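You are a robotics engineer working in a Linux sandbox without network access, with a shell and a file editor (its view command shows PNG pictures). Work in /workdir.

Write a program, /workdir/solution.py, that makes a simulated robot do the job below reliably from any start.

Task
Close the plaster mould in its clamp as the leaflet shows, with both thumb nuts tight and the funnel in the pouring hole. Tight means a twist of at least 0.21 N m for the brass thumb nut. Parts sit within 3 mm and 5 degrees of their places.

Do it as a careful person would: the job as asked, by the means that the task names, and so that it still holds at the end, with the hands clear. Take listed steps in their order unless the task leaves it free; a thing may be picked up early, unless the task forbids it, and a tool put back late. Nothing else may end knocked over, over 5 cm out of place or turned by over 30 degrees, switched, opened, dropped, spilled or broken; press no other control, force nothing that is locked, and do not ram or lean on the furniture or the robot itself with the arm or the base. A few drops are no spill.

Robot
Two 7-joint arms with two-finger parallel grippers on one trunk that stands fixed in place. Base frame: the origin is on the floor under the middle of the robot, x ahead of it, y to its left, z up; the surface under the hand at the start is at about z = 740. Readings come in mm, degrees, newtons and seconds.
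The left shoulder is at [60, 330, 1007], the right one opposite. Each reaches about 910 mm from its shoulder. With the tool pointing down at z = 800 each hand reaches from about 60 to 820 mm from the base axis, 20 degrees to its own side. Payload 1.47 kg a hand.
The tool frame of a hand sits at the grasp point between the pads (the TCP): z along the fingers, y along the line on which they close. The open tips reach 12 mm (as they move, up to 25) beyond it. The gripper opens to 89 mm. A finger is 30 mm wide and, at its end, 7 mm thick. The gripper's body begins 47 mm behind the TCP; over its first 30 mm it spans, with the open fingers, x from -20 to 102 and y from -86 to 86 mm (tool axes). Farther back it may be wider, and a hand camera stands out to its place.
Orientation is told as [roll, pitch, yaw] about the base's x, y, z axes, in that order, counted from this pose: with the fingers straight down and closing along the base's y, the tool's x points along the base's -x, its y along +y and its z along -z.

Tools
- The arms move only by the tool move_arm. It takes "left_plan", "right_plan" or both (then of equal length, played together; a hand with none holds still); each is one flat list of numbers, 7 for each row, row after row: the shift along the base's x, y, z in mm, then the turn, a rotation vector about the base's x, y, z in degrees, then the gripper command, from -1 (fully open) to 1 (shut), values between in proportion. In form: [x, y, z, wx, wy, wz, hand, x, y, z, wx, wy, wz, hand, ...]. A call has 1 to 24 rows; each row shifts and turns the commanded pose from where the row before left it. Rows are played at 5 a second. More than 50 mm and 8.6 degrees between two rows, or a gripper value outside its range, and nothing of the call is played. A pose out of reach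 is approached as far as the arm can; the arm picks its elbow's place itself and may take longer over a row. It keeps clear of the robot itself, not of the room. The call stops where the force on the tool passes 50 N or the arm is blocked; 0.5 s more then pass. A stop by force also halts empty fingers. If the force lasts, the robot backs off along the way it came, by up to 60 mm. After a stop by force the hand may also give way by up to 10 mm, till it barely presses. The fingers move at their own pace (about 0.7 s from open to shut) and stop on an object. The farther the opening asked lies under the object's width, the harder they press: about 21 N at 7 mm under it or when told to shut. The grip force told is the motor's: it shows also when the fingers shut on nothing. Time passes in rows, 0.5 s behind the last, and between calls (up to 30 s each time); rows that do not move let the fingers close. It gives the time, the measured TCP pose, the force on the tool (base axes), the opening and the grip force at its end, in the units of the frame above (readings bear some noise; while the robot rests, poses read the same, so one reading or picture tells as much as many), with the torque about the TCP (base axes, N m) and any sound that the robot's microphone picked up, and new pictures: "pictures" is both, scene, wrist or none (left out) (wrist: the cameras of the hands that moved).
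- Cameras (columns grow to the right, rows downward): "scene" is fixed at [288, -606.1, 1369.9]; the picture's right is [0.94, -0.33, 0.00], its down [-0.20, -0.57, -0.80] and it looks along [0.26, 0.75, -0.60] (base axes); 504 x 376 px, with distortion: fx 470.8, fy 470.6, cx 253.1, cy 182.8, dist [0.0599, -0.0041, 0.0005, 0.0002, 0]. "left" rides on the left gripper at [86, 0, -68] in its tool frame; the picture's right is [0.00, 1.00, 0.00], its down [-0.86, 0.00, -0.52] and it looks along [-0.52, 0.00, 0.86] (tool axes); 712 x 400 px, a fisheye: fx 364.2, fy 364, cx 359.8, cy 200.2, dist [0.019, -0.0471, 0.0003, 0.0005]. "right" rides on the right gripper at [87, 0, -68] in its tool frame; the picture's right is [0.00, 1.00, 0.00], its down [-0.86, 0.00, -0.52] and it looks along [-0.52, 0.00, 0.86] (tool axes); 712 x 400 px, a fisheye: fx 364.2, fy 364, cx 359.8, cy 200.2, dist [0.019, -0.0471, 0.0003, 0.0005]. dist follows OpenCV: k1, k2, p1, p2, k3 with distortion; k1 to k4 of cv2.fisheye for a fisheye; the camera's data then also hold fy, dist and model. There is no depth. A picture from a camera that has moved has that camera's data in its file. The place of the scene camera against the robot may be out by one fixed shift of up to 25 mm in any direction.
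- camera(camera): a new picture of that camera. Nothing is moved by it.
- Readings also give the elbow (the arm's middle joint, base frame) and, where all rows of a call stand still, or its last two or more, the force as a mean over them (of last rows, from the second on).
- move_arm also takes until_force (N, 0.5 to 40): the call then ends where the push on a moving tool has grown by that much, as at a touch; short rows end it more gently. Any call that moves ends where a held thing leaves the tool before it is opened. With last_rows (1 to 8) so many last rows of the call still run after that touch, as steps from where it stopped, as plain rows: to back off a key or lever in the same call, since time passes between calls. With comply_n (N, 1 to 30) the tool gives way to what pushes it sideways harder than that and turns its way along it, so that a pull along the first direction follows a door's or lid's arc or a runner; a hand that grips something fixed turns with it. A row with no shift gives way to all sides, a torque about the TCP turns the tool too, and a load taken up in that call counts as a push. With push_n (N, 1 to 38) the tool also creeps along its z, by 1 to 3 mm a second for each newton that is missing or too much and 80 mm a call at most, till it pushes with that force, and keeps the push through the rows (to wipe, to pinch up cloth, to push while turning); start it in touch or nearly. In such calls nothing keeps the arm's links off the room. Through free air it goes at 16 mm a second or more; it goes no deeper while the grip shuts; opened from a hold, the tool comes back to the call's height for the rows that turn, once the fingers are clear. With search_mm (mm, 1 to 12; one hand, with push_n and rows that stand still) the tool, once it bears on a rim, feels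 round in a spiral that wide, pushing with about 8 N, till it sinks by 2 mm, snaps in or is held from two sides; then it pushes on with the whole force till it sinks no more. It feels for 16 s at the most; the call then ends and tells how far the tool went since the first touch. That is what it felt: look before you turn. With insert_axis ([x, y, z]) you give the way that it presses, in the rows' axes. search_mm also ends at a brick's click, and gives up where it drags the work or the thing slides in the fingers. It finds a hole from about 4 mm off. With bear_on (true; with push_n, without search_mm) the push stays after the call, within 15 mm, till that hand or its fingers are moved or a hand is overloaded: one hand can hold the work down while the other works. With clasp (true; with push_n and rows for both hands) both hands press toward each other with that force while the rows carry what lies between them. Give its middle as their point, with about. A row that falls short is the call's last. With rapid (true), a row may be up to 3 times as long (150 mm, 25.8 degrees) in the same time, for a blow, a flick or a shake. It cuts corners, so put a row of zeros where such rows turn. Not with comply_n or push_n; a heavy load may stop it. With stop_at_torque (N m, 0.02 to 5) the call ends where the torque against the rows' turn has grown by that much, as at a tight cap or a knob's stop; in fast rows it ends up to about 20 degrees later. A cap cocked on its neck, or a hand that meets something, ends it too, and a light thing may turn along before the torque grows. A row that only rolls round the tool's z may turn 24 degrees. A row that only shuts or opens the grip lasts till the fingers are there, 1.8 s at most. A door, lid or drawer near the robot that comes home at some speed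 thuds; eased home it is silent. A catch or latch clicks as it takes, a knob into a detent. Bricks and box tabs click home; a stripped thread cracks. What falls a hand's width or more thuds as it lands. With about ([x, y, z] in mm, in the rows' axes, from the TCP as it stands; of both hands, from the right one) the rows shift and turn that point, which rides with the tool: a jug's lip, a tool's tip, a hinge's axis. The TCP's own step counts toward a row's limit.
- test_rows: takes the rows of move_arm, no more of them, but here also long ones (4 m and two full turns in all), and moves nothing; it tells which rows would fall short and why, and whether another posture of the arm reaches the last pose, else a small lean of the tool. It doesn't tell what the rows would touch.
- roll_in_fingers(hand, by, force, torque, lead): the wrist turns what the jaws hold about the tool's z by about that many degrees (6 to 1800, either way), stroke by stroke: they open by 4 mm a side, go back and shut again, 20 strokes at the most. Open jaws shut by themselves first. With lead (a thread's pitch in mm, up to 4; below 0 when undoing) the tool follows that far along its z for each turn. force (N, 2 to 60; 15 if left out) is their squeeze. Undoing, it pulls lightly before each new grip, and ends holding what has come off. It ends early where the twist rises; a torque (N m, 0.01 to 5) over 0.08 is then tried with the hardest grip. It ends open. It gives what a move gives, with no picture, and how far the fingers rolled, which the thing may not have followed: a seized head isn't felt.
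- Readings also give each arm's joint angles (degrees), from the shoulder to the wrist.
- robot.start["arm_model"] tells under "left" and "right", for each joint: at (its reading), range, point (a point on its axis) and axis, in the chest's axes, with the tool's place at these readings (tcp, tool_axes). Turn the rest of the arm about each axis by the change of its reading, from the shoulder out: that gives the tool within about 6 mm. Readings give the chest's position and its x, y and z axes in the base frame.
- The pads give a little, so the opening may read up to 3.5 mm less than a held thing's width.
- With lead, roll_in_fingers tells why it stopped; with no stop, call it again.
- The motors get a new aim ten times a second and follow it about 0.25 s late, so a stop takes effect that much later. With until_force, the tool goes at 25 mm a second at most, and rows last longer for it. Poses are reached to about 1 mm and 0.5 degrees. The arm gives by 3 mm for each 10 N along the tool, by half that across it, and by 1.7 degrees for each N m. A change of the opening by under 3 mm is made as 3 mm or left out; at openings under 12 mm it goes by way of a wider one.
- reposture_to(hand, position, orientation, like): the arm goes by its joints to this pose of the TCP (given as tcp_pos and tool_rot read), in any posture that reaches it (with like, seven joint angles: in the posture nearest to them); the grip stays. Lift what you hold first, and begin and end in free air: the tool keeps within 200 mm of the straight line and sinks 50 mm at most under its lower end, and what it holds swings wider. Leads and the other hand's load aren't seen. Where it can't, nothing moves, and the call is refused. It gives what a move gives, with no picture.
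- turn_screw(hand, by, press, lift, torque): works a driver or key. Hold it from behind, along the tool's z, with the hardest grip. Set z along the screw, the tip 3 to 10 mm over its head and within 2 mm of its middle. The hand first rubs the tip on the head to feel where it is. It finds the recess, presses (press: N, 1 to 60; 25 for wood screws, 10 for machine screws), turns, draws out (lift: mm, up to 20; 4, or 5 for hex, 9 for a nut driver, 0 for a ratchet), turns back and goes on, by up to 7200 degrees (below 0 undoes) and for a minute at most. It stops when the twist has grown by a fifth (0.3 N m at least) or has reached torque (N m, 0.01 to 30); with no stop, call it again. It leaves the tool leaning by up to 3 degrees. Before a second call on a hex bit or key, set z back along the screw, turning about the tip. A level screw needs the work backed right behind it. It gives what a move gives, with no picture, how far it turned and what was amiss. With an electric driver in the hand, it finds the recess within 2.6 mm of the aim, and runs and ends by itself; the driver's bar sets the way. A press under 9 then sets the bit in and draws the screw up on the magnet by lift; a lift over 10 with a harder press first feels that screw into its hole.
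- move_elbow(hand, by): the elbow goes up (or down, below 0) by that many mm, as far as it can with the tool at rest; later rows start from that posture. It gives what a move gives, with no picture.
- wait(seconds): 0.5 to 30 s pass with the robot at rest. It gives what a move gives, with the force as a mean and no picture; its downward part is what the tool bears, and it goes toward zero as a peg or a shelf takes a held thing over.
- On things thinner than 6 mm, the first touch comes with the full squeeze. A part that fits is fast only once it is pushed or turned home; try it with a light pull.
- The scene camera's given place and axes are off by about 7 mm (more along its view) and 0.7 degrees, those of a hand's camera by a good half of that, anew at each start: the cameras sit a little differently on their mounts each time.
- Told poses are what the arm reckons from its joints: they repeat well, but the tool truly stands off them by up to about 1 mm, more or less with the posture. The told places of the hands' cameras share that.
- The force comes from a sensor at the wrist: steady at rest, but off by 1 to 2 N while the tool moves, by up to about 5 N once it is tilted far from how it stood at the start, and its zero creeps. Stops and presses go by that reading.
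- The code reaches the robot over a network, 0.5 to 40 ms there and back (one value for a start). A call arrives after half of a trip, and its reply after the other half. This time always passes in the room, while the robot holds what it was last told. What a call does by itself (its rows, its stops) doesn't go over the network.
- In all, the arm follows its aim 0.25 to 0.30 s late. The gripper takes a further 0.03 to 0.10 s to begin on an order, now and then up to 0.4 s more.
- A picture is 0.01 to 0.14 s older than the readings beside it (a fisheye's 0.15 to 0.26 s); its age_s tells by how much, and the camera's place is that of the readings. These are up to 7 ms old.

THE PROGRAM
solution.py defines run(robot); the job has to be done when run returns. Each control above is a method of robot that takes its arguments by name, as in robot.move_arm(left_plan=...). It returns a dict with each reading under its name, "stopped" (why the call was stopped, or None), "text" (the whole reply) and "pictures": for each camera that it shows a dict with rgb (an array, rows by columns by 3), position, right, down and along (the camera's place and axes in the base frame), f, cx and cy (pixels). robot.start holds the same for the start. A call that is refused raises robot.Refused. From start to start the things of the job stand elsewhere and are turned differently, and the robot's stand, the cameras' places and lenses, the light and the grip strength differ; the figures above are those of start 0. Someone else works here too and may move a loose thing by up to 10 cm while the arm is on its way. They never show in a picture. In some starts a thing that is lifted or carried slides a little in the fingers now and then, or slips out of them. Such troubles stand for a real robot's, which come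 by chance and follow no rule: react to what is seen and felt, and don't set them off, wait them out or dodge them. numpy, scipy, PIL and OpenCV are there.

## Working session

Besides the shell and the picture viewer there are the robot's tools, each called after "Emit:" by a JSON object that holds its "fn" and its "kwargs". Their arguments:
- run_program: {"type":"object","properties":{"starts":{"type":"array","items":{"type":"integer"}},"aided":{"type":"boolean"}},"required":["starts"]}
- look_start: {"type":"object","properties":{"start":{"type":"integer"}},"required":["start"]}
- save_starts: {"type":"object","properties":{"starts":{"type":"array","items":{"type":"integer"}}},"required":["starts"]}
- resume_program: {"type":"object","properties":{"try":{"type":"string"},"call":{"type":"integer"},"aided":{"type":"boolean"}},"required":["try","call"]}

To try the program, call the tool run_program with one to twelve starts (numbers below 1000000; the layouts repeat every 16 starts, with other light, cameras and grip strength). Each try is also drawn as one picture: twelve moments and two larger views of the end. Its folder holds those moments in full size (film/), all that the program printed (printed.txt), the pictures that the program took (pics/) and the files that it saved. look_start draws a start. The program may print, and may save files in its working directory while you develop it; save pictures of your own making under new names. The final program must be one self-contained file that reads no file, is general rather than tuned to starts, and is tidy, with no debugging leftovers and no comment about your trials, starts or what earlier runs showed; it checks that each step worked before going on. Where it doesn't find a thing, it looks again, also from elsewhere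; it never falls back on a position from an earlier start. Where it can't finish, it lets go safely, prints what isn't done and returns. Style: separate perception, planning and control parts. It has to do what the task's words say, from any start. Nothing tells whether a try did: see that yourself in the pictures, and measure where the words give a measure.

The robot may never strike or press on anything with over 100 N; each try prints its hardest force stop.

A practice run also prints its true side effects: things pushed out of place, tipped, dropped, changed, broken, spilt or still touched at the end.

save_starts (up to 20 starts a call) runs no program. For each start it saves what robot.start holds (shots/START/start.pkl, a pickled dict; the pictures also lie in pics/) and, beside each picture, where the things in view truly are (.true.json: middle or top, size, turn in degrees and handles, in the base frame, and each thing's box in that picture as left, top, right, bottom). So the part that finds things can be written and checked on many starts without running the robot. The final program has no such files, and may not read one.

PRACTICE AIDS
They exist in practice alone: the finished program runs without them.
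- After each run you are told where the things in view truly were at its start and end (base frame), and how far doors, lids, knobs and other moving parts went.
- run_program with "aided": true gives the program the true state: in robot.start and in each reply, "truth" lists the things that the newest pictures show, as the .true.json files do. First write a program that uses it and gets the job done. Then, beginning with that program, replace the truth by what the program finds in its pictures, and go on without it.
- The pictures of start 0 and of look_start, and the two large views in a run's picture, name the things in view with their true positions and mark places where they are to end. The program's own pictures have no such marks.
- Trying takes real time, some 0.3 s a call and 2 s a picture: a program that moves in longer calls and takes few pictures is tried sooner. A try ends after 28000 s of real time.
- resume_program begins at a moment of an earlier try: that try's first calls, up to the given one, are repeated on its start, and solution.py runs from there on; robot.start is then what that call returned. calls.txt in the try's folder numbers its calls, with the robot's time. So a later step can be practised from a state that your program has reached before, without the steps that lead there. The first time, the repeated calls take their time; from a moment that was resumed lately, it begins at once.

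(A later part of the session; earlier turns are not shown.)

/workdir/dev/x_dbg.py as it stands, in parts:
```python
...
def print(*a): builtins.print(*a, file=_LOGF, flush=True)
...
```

Emit:
{"fn": "run_program", "kwargs": {"starts": [200,201,202,203,204,205,206,207,208,211,213,215]}}

```text
start 200: the program ran to its end; ended at 919 s after 466 calls; force stops 0; side effects: none; picture: runs/035_start200/film.png
truly, at the start (base frame, mm): mould clamp base middle [504.0, -5.0, 774.0], turned 130.0 degrees; blue mould half middle [666.0, 27.0, 749.0], turned 38.0 degrees; pink mould half middle [561.0, -223.0, 749.0], turned -94.0 degrees; clamp bar middle [731.0, -202.0, 745.0], turned 52.0 degrees; brass guide pin middle [643.0, 123.0, 754.0], turned -39.0 degrees; brass guide pin middle [756.0, 217.0, 754.0], turned -56.0 degrees; small yellow funnel middle [480.0, 283.0, 760.0], turned 116.0 degrees; brass thumb nut middle [522.0, 186.0, 747.0], turned -129.0 degrees; brass thumb nut middle [654.0, -335.0, 747.0], turned -130.0 degrees; short upright panel middle [582.0, -465.0, 778.0], turned -90.0 degrees; short upright panel middle [624.0, -465.0, 778.0], turned -90.0 degrees; pin holder middle [685.0, 205.0, 750.0], turned -90.0 degrees; short upright panel middle [666.0, -465.0, 778.0], turned -90.0 degrees; panel holder middle [645.0, -465.0, 748.0], turned -90.0 degrees; long back panel middle [708.0, -465.0, 778.0], turned -90.0 degrees
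truly, at the end (base frame, mm): mould clamp base middle [504.0, -6.0, 774.0], turned 130.0 degrees; blue mould half middle [504.0, -6.0, 761.0], turned -50.0 degrees; pink mould half middle [504.0, -7.0, 779.0], turned 131.0 degrees; clamp bar middle [503.0, -6.0, 793.0], turned -50.0 degrees; small yellow funnel middle [504.0, -7.0, 803.0], turned 81.0 degrees; brass thumb nut middle [463.0, 43.0, 805.0], turned 162.0 degrees; brass thumb nut middle [545.0, -55.0, 805.0], turned 129.0 degrees; short upright panel middle [582.0, -465.0, 778.0], turned -90.0 degrees; short upright panel middle [624.0, -465.0, 778.0], turned -90.0 degrees; short upright panel middle [666.0, -465.0, 778.0], turned -90.0 degrees; panel holder middle [645.0, -465.0, 748.0], turned -90.0 degrees
The mould is closed, clamped and has its funnel.

start 201: the program ran to its end; ended at 516 s after 432 calls; force stops 0; side effects: none; picture: runs/035_start201/film.png
truly, at the start (base frame, mm): mould clamp base middle [596.0, -65.0, 774.0], turned -91.0 degrees; blue mould half middle [389.0, 19.0, 749.0], turned -49.0 degrees; pink mould half middle [453.0, -229.0, 749.0], turned -1.0 degrees; clamp bar middle [612.0, -309.0, 745.0], turned -89.0 degrees; brass guide pin middle [564.0, 255.0, 754.0], turned 51.0 degrees; brass guide pin middle [688.0, 40.0, 754.0], turned 136.0 degrees; small yellow funnel middle [428.0, -80.0, 760.0], turned -29.0 degrees; brass thumb nut middle [705.0, 158.0, 747.0], turned 162.0 degrees; brass thumb nut middle [527.0, 162.0, 747.0], turned -111.0 degrees; short upright panel middle [574.0, -515.0, 778.0], turned -90.0 degrees; short upright panel middle [616.0, -515.0, 778.0], turned -90.0 degrees; short upright panel middle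 [532.0, -515.0, 778.0], turned -90.0 degrees; long back panel middle [658.0, -515.0, 778.0], turned -90.0 degrees; mould leaflet middle [872.0, -53.0, 873.0], turned -89.0 degrees; panel holder middle [595.0, -515.0, 748.0], turned -90.0 degrees; pin holder middle [635.0, 155.0, 750.0], turned -90.0 degrees
truly, at the end (base frame, mm): mould clamp base middle [596.0, -65.0, 774.0], turned -91.0 degrees; blue mould half middle [389.0, 19.0, 749.0], turned -49.0 degrees; pink mould half middle [453.0, -229.0, 749.0], turned -1.0 degrees; clamp bar middle [612.0, -309.0, 745.0], turned -89.0 degrees; brass guide pin middle [564.0, 255.0, 754.0], turned 51.0 degrees; brass guide pin middle [688.0, 40.0, 754.0], turned 136.0 degrees; small yellow funnel middle [428.0, -80.0, 760.0], turned -29.0 degrees; brass thumb nut middle [705.0, 158.0, 747.0], turned 162.0 degrees; brass thumb nut middle [527.0, 162.0, 747.0], turned -111.0 degrees; short upright panel middle [532.0, -515.0, 778.0], turned -90.0 degrees; short upright panel middle [574.0, -515.0, 778.0], turned -90.0 degrees; short upright panel middle [616.0, -515.0, 778.0], turned -90.0 degrees; panel holder middle [595.0, -515.0, 748.0], turned -90.0 degrees; long back panel middle [658.0, -515.0, 778.0], turned -90.0 degrees
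Setback: the left camera could not be calibrated.
Setback: the left camera could not be calibrated.
Setback: the left camera could not be calibrated.
Setback: the left camera could not be calibrated.
Setback: the left camera could not be calibrated.
Setback: the left camera could not be calibrated.
Setback: the left camera could not be calibrated.
Setback: the left camera could not be calibrated.
Setback: the left camera could not be calibrated.
Setback: the left camera could not be calibrated.
Setback: the left camera could not be calibrated.
Setback: the left camera could not be calibrated.
Setback: the left camera could not be calibrated.
Not done: a blue half is not in its place; a guide pin is not in its place; a guide pin is not in its place; a pink half is not in its place; a clamp bar is not in its place; a thumb nut is not in its place; a thumb nut is not in its place; a funnel is not in its place; the nuts are not tight.

start 202: the program ran to its end; ended at 1016 s after 529 calls; force stops 0; side effects: none; picture: runs/035_start202/film.png
truly, at the start (base frame, mm): mould clamp base middle [579.0, 9.0, 774.0], turned -94.0 degrees; blue mould half middle [550.0, 207.0, 749.0], turned -99.0 degrees; pink mould half middle [427.0, 94.0, 749.0], turned -3.0 degrees; clamp bar middle [517.0, -232.0, 745.0], turned 63.0 degrees; brass guide pin middle [476.0, 147.0, 754.0], turned -136.0 degrees; brass guide pin middle [445.0, 201.0, 754.0], turned 38.0 degrees; small yellow funnel middle [421.0, -2.0, 760.0], turned -160.0 degrees; brass thumb nut middle [431.0, 185.0, 747.0], turned -133.0 degrees; brass thumb nut middle [684.0, -6.0, 747.0], turned -31.0 degrees; pin holder middle [635.0, 205.0, 750.0], turned -90.0 degrees; fresh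 square cast middle [810.0, 400.0, 746.0], turned 178.0 degrees; short upright panel middle [532.0, -465.0, 778.0], turned -90.0 degrees
truly, at the end (base frame, mm): mould clamp base middle [578.0, 9.0, 774.0], turned -94.0 degrees; blue mould half middle [579.0, 9.0, 761.0], turned -94.0 degrees; pink mould half middle [579.0, 9.0, 779.0], turned -94.0 degrees; clamp bar middle [579.0, 9.0, 793.0], turned 86.0 degrees; small yellow funnel middle [578.0, 8.0, 803.0], turned -162.0 degrees; brass thumb nut middle [583.0, 72.0, 805.0], turned 174.0 degrees; brass thumb nut middle [574.0, -55.0, 805.0], turned -41.0 degrees; short upright panel middle [532.0, -465.0, 778.0], turned -90.0 degrees; short upright panel middle [574.0, -465.0, 778.0], turned -90.0 degrees; short upright panel middle [616.0, -465.0, 778.0], turned -90.0 degrees; panel holder middle [595.0, -465.0, 748.0], turned -90.0 degrees; long back panel middle [658.0, -465.0, 778.0], turned -90.0 degrees
Setback: the guide pin is not between the fingers.
The mould is closed, clamped and has its funnel.

start 203: the program ran to its end; ended at 935 s after 538 calls; force stops 0; side effects: none; picture: runs/035_start203/film.png
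truly, at the start (base frame, mm): mould clamp base middle [566.0, -84.0, 774.0], turned -85.0 degrees; blue mould half middle [713.0, 157.0, 749.0], turned -79.0 degrees; pink mould half middle [401.0, -14.0, 749.0], turned -16.0 degrees; clamp bar middle [533.0, -324.0, 745.0], turned -46.0 degrees; brass guide pin middle [551.0, 234.0, 754.0], turned 23.0 degrees; brass guide pin middle [686.0, 268.0, 754.0], turned 11.0 degrees; small yellow funnel middle [694.0, -86.0, 760.0], turned 53.0 degrees; brass thumb nut middle [492.0, -211.0, 747.0], turned 135.0 degrees; brass thumb nut middle [405.0, -313.0, 747.0], turned -121.0 degrees; pin holder middle [635.0, 155.0, 750.0], turned -90.0 degrees; short upright panel middle [532.0, -515.0, 778.0], turned -90.0 degrees; short upright panel middle [574.0, -515.0, 778.0], turned -90.0 degrees; short upright panel middle [616.0, -515.0, 778.0], turned -90.0 degrees; panel holder middle [595.0, -515.0, 748.0], turned -90.0 degrees; long back panel middle [658.0, -515.0, 778.0], turned -90.0 degrees
truly, at the end (base frame, mm): mould clamp base middle [566.0, -84.0, 774.0], turned -85.0 degrees; blue mould half middle [566.0, -85.0, 761.0], turned -86.0 degrees; pink mould half middle [566.0, -84.0, 779.0], turned 94.0 degrees; clamp bar middle [566.0, -84.0, 793.0], turned 95.0 degrees; small yellow funnel middle [566.0, -84.0, 803.0], turned 43.0 degrees; brass thumb nut middle [571.0, -148.0, 805.0], turned 132.0 degrees; brass thumb nut middle [561.0, -20.0, 805.0], turned -94.0 degrees; short upright panel middle [532.0, -515.0, 778.0], turned -90.0 degrees; short upright panel middle [574.0, -515.0, 778.0], turned -90.0 degrees; short upright panel middle [616.0, -515.0, 778.0], turned -90.0 degrees; panel holder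 middle [595.0, -515.0, 748.0], turned -90.0 degrees; long back panel middle [658.0, -515.0, 778.0], turned -90.0 degrees
Setback: the right arm was stopped in row 5 (right hand): the held thing left the tool; the commanded pose is now the measured one.
Setback: the thumb nut is not between the fingers.
The mould is closed, clamped and has its funnel.

start 204: the program ran to its end; ended at 899 s after 487 calls; force stops 0; side effects: none; picture: runs/035_start204/film.png
truly, at the start (base frame, mm): mould clamp base middle [501.0, 16.0, 774.0], turned 9.0 degrees; blue mould half middle [415.0, 152.0, 749.0], turned -116.0 degrees; pink mould half middle [583.0, -173.0, 749.0], turned -166.0 degrees; clamp bar middle [678.0, -234.0, 745.0], turned -90.0 degrees; brass guide pin middle [704.0, 330.0, 754.0], turned 136.0 degrees; brass guide pin middle [641.0, 322.0, 754.0], turned 8.0 degrees; small yellow funnel middle [707.0, 90.0, 760.0], turned -11.0 degrees; brass thumb nut middle [389.0, -86.0, 747.0], turned 119.0 degrees; brass thumb nut middle [632.0, -5.0, 747.0], turned -157.0 degrees; pin holder middle [635.0, 205.0, 750.0], turned -90.0 degrees; fresh square cast middle [810.0, 400.0, 746.0], turned 178.0 degrees
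truly, at the end (base frame, mm): mould clamp base middle [501.0, 16.0, 774.0], turned 9.0 degrees; blue mould half middle [501.0, 16.0, 761.0], turned 9.0 degrees; pink mould half middle [502.0, 16.0, 779.0], turned -171.0 degrees; clamp bar middle [501.0, 16.0, 793.0], turned 9.0 degrees; small yellow funnel middle [501.0, 16.0, 803.0], turned -2.0 degrees; brass thumb nut middle [564.0, 26.0, 805.0], turned 66.0 degrees; brass thumb nut middle [437.0, 7.0, 805.0], turned -160.0 degrees; short upright panel middle [532.0, -465.0, 778.0], turned -90.0 degrees; short upright panel middle [574.0, -465.0, 778.0], turned -90.0 degrees; short upright panel middle [616.0, -465.0, 778.0], turned -90.0 degrees; panel holder middle [595.0, -465.0, 748.0], turned -90.0 degrees; long back panel middle [658.0, -465.0, 778.0], turned -90.0 degrees
Setback: the clamp bar is not between the fingers.
The mould is closed, clamped and has its funnel.

start 205: the program ran to its end; ended at 840 s after 443 calls; force stops 0; side effects: none; picture: runs/035_start205/film.png
truly, at the start (base frame, mm): mould clamp base middle [628.0, -90.0, 774.0], turned 94.0 degrees; blue mould half middle [723.0, 86.0, 749.0], turned -114.0 degrees; pink mould half middle [437.0, -301.0, 749.0], turned -37.0 degrees; clamp bar middle [487.0, -5.0, 745.0], turned -72.0 degrees; brass guide pin middle [647.0, 270.0, 754.0], turned 82.0 degrees; brass guide pin middle [562.0, 41.0, 754.0], turned 7.0 degrees; small yellow funnel middle [568.0, -259.0, 760.0], turned -3.0 degrees; brass thumb nut middle [569.0, 61.0, 747.0], turned -169.0 degrees; brass thumb nut middle [689.0, 294.0, 747.0], turned 45.0 degrees; pin holder middle [635.0, 155.0, 750.0], turned -90.0 degrees
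truly, at the end (base frame, mm): mould clamp base middle [628.0, -90.0, 774.0], turned 94.0 degrees; blue mould half middle [629.0, -91.0, 761.0], turned 94.0 degrees; pink mould half middle [629.0, -91.0, 779.0], turned 95.0 degrees; clamp bar middle [629.0, -90.0, 793.0], turned -86.0 degrees; small yellow funnel middle [629.0, -90.0, 803.0], turned -13.0 degrees; brass thumb nut middle [624.0, -26.0, 805.0], turned 131.0 degrees; brass thumb nut middle [633.0, -154.0, 805.0], turned 26.0 degrees; short upright panel middle [532.0, -515.0, 778.0], turned -90.0 degrees; short upright panel middle [574.0, -515.0, 778.0], turned -90.0 degrees; short upright panel middle [616.0, -515.0, 778.0], turned -90.0 degrees; panel holder middle [595.0, -515.0, 748.0], turned -90.0 degrees; long back panel middle [658.0, -515.0, 778.0], turned -90.0 degrees
The mould is closed, clamped and has its funnel.

start 206: the program ran to its end; ended at 883 s after 456 calls; force stops 0; side effects: none; picture: runs/035_start206/film.png
truly, at the start (base frame, mm): mould clamp base middle [613.0, -26.0, 774.0], turned -91.0 degrees; blue mould half middle [492.0, 167.0, 749.0], turned 169.0 degrees; pink mould half middle [522.0, -175.0, 749.0], turned 13.0 degrees; clamp bar middle [661.0, -248.0, 745.0], turned 120.0 degrees; brass guide pin middle [566.0, 218.0, 754.0], turned -55.0 degrees; brass guide pin middle [732.0, 174.0, 754.0], turned 124.0 degrees; small yellow funnel middle [496.0, 55.0, 760.0], turned -174.0 degrees; brass thumb nut middle [695.0, -113.0, 747.0], turned 177.0 degrees; brass thumb nut middle [737.0, 65.0, 747.0], turned 27.0 degrees; pin holder middle [635.0, 155.0, 750.0], turned -90.0 degrees; fresh square cast middle [810.0, 350.0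, 746.0], turned 178.0 degrees; fresh square cast middle [900.0, 300.0, 746.0], turned 94.0 degrees; fresh square cast middle [890.0, 390.0, 746.0], turned 87.0 degrees
truly, at the end (base frame, mm): mould clamp base middle [613.0, -26.0, 774.0], turned -91.0 degrees; blue mould half middle [613.0, -26.0, 761.0], turned 89.0 degrees; pink mould half middle [612.0, -25.0, 779.0], turned 89.0 degrees; clamp bar middle [613.0, -26.0, 793.0], turned -91.0 degrees; small yellow funnel middle [613.0, -26.0, 803.0], turned 170.0 degrees; brass thumb nut middle [612.0, -90.0, 805.0], turned -176.0 degrees; brass thumb nut middle [614.0, 38.0, 805.0], turned -13.0 degrees; short upright panel middle [532.0, -515.0, 778.0], turned -90.0 degrees; short upright panel middle [574.0, -515.0, 778.0], turned -90.0 degrees; short upright panel middle [616.0, -515.0, 778.0], turned -90.0 degrees; panel holder middle [595.0, -515.0, 748.0], turned -90.0 degrees; long back panel middle [658.0, -515.0, 778.0], turned -90.0 degrees
The mould is closed, clamped and has its funnel.

start 207: the program ran to its end; ended at 1212 s after 866 calls; force stops 0; side effects: none; picture: runs/035_start207/film.png
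truly, at the start (base frame, mm): mould clamp base middle [478.0, -46.0, 774.0], turned 67.0 degrees; blue mould half middle [770.0, 182.0, 749.0], turned 70.0 degrees; pink mould half middle [735.0, -346.0, 749.0], turned -39.0 degrees; clamp bar middle [685.0, -214.0, 745.0], turned 176.0 degrees; brass guide pin middle [743.0, 273.0, 754.0], turned 35.0 degrees; brass guide pin middle [624.0, 254.0, 754.0], turned -48.0 degrees; small yellow funnel middle [614.0, 24.0, 760.0], turned 159.0 degrees; brass thumb nut middle [653.0, 362.0, 747.0], turned -1.0 degrees; brass thumb nut middle [560.0, -234.0, 747.0], turned 42.0 degrees; pin holder middle [685.0, 155.0, 750.0], turned -90.0 degrees; short upright panel middle [582.0, -515.0, 778.0], turned -90.0 degrees
truly, at the end (base frame, mm): mould clamp base middle [478.0, -46.0, 774.0], turned 67.0 degrees; blue mould half middle [478.0, -47.0, 761.0], turned -113.0 degrees; pink mould half middle [735.0, -346.0, 749.0], turned -39.0 degrees; clamp bar middle [685.0, -214.0, 745.0], turned 176.0 degrees; brass guide pin middle [491.0, -16.0, 772.0], turned -78.0 degrees; brass guide pin middle [465.0, -77.0, 772.0], turned -131.0 degrees; small yellow funnel middle [614.0, 24.0, 760.0], turned 159.0 degrees; brass thumb nut middle [653.0, 362.0, 747.0], turned -1.0 degrees; brass thumb nut middle [560.0, -234.0, 747.0], turned 42.0 degrees; short upright panel middle [582.0, -515.0, 778.0], turned -90.0 degrees; short upright panel middle [624.0, -515.0, 778.0], turned -90.0 degrees; short upright panel middle [666.0, -515.0, 778.0], turned -90.0 degrees
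Setback: no pink half is seen within reach.
Setback: no pink half is seen within reach.
Setback: no pink half is seen within reach.
Setback: no pink half is seen within reach.
Setback: no pink half is seen within reach.
Setback: no pink half is seen within reach.
Setback: no pink half is seen within reach.
Setback: no pink half is seen within reach.
Setback: no pink half is seen within reach.
Setback: no pink half is seen within reach.
Setback: no pink half is seen within reach.
Setback: no pink half is seen within reach.
Setback: no pink half is seen within reach.
Not done: a pink half is not in its place; a clamp bar is not in its place; a thumb nut is not in its place; a thumb nut is not in its place; a funnel is not in its place; the nuts are not tight.

start 208: the program ran to its end; ended at 865 s after 445 calls; force stops 0; side effects: none; picture: runs/035_start208/film.png
truly, at the start (base frame, mm): mould clamp base middle [613.0, 58.0, 774.0], turned 90.0 degrees; blue mould half middle [371.0, 117.0, 749.0], turned 26.0 degrees; pink mould half middle [489.0, -191.0, 749.0], turned -112.0 degrees; clamp bar middle [629.0, -186.0, 745.0], turned 109.0 degrees; brass guide pin middle [533.0, 299.0, 754.0], turned -116.0 degrees; brass guide pin middle [743.0, -27.0, 754.0], turned -83.0 degrees; small yellow funnel middle [552.0, 191.0, 760.0], turned -139.0 degrees; brass thumb nut middle [433.0, -47.0, 747.0], turned -1.0 degrees; brass thumb nut middle [725.0, -141.0, 747.0], turned 28.0 degrees; pin holder middle [635.0, 255.0, 750.0], turned -90.0 degrees; short upright panel middle [532.0, -415.0, 778.0], turned -90.0 degrees; short upright panel middle [574.0, -415.0, 778.0], turned -90.0 degrees; short upright panel middle [616.0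, -415.0, 778.0], turned -90.0 degrees
truly, at the end (base frame, mm): mould clamp base middle [612.0, 58.0, 774.0], turned 90.0 degrees; blue mould half middle [612.0, 57.0, 761.0], turned -90.0 degrees; pink mould half middle [613.0, 58.0, 779.0], turned -90.0 degrees; clamp bar middle [612.0, 58.0, 793.0], turned -90.0 degrees; small yellow funnel middle [612.0, 58.0, 803.0], turned 173.0 degrees; brass thumb nut middle [612.0, 122.0, 805.0], turned -26.0 degrees; brass thumb nut middle [612.0, -6.0, 805.0], turned 55.0 degrees; short upright panel middle [532.0, -415.0, 778.0], turned -90.0 degrees; short upright panel middle [574.0, -415.0, 778.0], turned -90.0 degrees; short upright panel middle [616.0, -415.0, 778.0], turned -90.0 degrees; panel holder middle [595.0, -415.0, 748.0], turned -90.0 degrees; long back panel middle [658.0, -415.0, 778.0], turned -90.0 degrees; pin holder middle [635.0, 255.0, 750.0], turned -90.0 degrees
The mould is closed, clamped and has its funnel.

start 211: the program ran to its end; ended at 931 s after 485 calls; force stops 0; side effects: none; picture: runs/035_start211/film.png
truly, at the start (base frame, mm): mould clamp base middle [575.0, -60.0, 774.0], turned -90.0 degrees; blue mould half middle [348.0, 7.0, 749.0], turned 60.0 degrees; pink mould half middle [383.0, -154.0, 749.0], turned -66.0 degrees; clamp bar middle [544.0, -269.0, 745.0], turned 95.0 degrees; brass guide pin middle [721.0, -49.0, 754.0], turned 137.0 degrees; brass guide pin middle [635.0, 259.0, 745.0], turned -106.0 degrees; small yellow funnel middle [437.0, 7.0, 760.0], turned 70.0 degrees; brass thumb nut middle [757.0, -337.0, 747.0], turned -32.0 degrees; brass thumb nut middle [718.0, 193.0, 747.0], turned -121.0 degrees; pin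 holder middle [576.0, 192.0, 750.0], turned -98.0 degrees; short upright panel middle [532.0, -515.0, 778.0], turned -90.0 degrees; short upright panel middle [574.0, -515.0, 778.0], turned -90.0 degrees; short upright panel middle [616.0, -515.0, 778.0], turned -90.0 degrees; panel holder middle [595.0, -515.0, 748.0], turned -90.0 degrees; long back panel middle [658.0, -515.0, 778.0], turned -90.0 degrees; mould leaflet middle [869.0, -74.0, 873.0], turned -87.0 degrees
truly, at the end (base frame, mm): mould clamp base middle [575.0, -59.0, 774.0], turned -90.0 degrees; blue mould half middle [575.0, -60.0, 761.0], turned 90.0 degrees; pink mould half middle [575.0, -60.0, 779.0], turned -90.0 degrees; clamp bar middle [575.0, -59.0, 793.0], turned 91.0 degrees; small yellow funnel middle [575.0, -59.0, 803.0], turned 70.0 degrees; brass thumb nut middle [575.0, -123.0, 805.0], turned 73.0 degrees; brass thumb nut middle [575.0, 5.0, 805.0], turned 158.0 degrees; short upright panel middle [532.0, -515.0, 778.0], turned -90.0 degrees; short upright panel middle [574.0, -515.0, 778.0], turned -90.0 degrees; short upright panel middle [616.0, -515.0, 778.0], turned -90.0 degrees; panel holder middle [595.0, -515.0, 748.0], turned -90.0 degrees; pin holder middle [576.0, 192.0, 750.0], turned -98.0 degrees; long back panel middle [658.0, -515.0, 778.0], turned -90.0 degrees
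The mould is closed, clamped and has its funnel.

start 213: the program ran to its end; ended at 1266 s after 674 calls; force stops 0; side effects: none; picture: runs/035_start213/film.png
truly, at the start (base frame, mm): mould clamp base middle [619.0, -11.0, 774.0], turned -60.0 degrees; blue mould half middle [395.0, 80.0, 749.0], turned -142.0 degrees; pink mould half middle [550.0, -239.0, 749.0], turned 39.0 degrees; clamp bar middle [769.0, -290.0, 745.0], turned 144.0 degrees; brass guide pin middle [608.0, 110.0, 754.0], turned 128.0 degrees; brass guide pin middle [771.0, -70.0, 754.0], turned 45.0 degrees; small yellow funnel middle [531.0, 220.0, 754.0], turned -151.0 degrees; brass thumb nut middle [674.0, 230.0, 747.0], turned -151.0 degrees; brass thumb nut middle [762.0, 48.0, 747.0], turned 59.0 degrees; pin holder middle [589.0, 248.0, 750.0], turned -83.0 degrees; short upright panel middle [582.0, -465.0, 778.0], turned -90.0 degrees
truly, at the end (base frame, mm): mould clamp base middle [619.0, -11.0, 774.0], turned -60.0 degrees; blue mould half middle [620.0, -11.0, 761.0], turned 120.0 degrees; pink mould half middle [620.0, -11.0, 779.0], turned -61.0 degrees; clamp bar middle [620.0, -10.0, 793.0], turned -60.0 degrees; small yellow funnel middle [620.0, -10.0, 803.0], turned -64.0 degrees; brass thumb nut middle [588.0, 44.0, 805.0], turned 141.0 degrees; brass thumb nut middle [651.0, -67.0, 805.0], turned -14.0 degrees; short upright panel middle [582.0, -465.0, 778.0], turned -90.0 degrees; short upright panel middle [624.0, -465.0, 778.0], turned -90.0 degrees; pin holder middle [589.0, 248.0, 750.0], turned -83.0 degrees; short upright panel middle [666.0, -465.0, 778.0], turned -90.0 degrees; panel holder middle [645.0, -465.0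, 748.0], turned -90.0 degrees
Setback: the thumb nut is not between the fingers.
Setback: the funnel does not go into its place.
Setback: the funnel is not seen between the fingers.
The mould is closed, clamped and has its funnel.

start 215: the program ran to its end; ended at 843 s after 437 calls; force stops 0; side effects: none; picture: runs/035_start215/film.png
truly, at the start (base frame, mm): mould clamp base middle [575.0, 40.0, 774.0], turned -90.0 degrees; blue mould half middle [713.0, 299.0, 749.0], turned -108.0 degrees; pink mould half middle [594.0, -144.0, 749.0], turned 148.0 degrees; clamp bar middle [425.0, 97.0, 745.0], turned -105.0 degrees; brass guide pin middle [579.0, 156.0, 754.0], turned 152.0 degrees; brass guide pin middle [718.0, 217.0, 754.0], turned 116.0 degrees; small yellow funnel middle [636.0, 157.0, 760.0], turned 165.0 degrees; brass thumb nut middle [547.0, 235.0, 747.0], turned -37.0 degrees; brass thumb nut middle [692.0, 42.0, 747.0], turned 91.0 degrees; pin holder middle [635.0, 255.0, 750.0], turned -90.0 degrees; short upright panel middle [532.0, -415.0, 778.0], turned -90.0 degrees; short upright panel middle [574.0, -415.0, 778.0], turned -90.0 degrees; short upright panel middle [616.0, -415.0, 778.0], turned -90.0 degrees; panel holder middle [595.0, -415.0, 748.0], turned -90.0 degrees; long back panel middle [658.0, -415.0, 778.0], turned -90.0 degrees
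truly, at the end (base frame, mm): mould clamp base middle [575.0, 40.0, 774.0], turned -90.0 degrees; blue mould half middle [575.0, 40.0, 761.0], turned 90.0 degrees; pink mould half middle [575.0, 40.0, 779.0], turned -90.0 degrees; clamp bar middle [574.0, 40.0, 793.0], turned -90.0 degrees; small yellow funnel middle [575.0, 40.0, 803.0], turned 136.0 degrees; brass thumb nut middle [575.0, 104.0, 805.0], turned -104.0 degrees; brass thumb nut middle [575.0, -24.0, 805.0], turned 89.0 degrees; short upright panel middle [532.0, -415.0, 778.0], turned -90.0 degrees; short upright panel middle [574.0, -415.0, 778.0], turned -90.0 degrees; short upright panel middle [616.0, -415.0, 778.0], turned -90.0 degrees; panel holder middle [595.0, -415.0, 748.0], turned -90.0 degrees; long back panel middle [658.0, -415.0, 778.0], turned -90.0 degrees; pin holder middle [635.0, 255.0, 750.0], turned -90.0 degrees
The mould is closed, clamped and has its funnel.
```

```bash
cd /workdir/runs; ls 035_start201/pics/*left.png | head -14 | xargs -n1 basename | tr '\n' ' '; python3 - <<'E'
import cv2,glob,os,numpy as np
key=lambda f:int(os.path.basename(f).split('_')[0])
fs=sorted(glob.glob('035_start201/pics/*left.png'),key=key)[1:7]
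ims=[cv2.imread(f) for f in fs]
cv2.imwrite('/tmp/m.png',np.vstack([np.hstack(ims[i:i+2]) for i in (0,2,4)]))
fs=sorted(glob.glob('035_start207/pics/*right.png'),key=key); print([key(f) for f in fs][:30])
ims=[cv2.imread(f) for f in [fs[0]]+fs[7:8]+fs[10:14]]
cv2.imwrite('/tmp/m1.png',np.vstack([np.hstack(ims[i:i+2]) for i in (0,2,4)]))
E
```

```text
000_left.png 006_left.png 017_left.png 024_left.png 030_left.png 036_left.png 041_left.png 045_left.png 057_left.png 064_left.png 070_left.png 076_left.png 080_left.png 085_left.png [0, 70, 81, 88, 94, 100, 104, 108, 111, 114, 118, 121, 125, 128, 244, 247, 252, 255, 258, 262, 265, 268, 271, 301, 304, 310, 313, 316, 319, 322]
```

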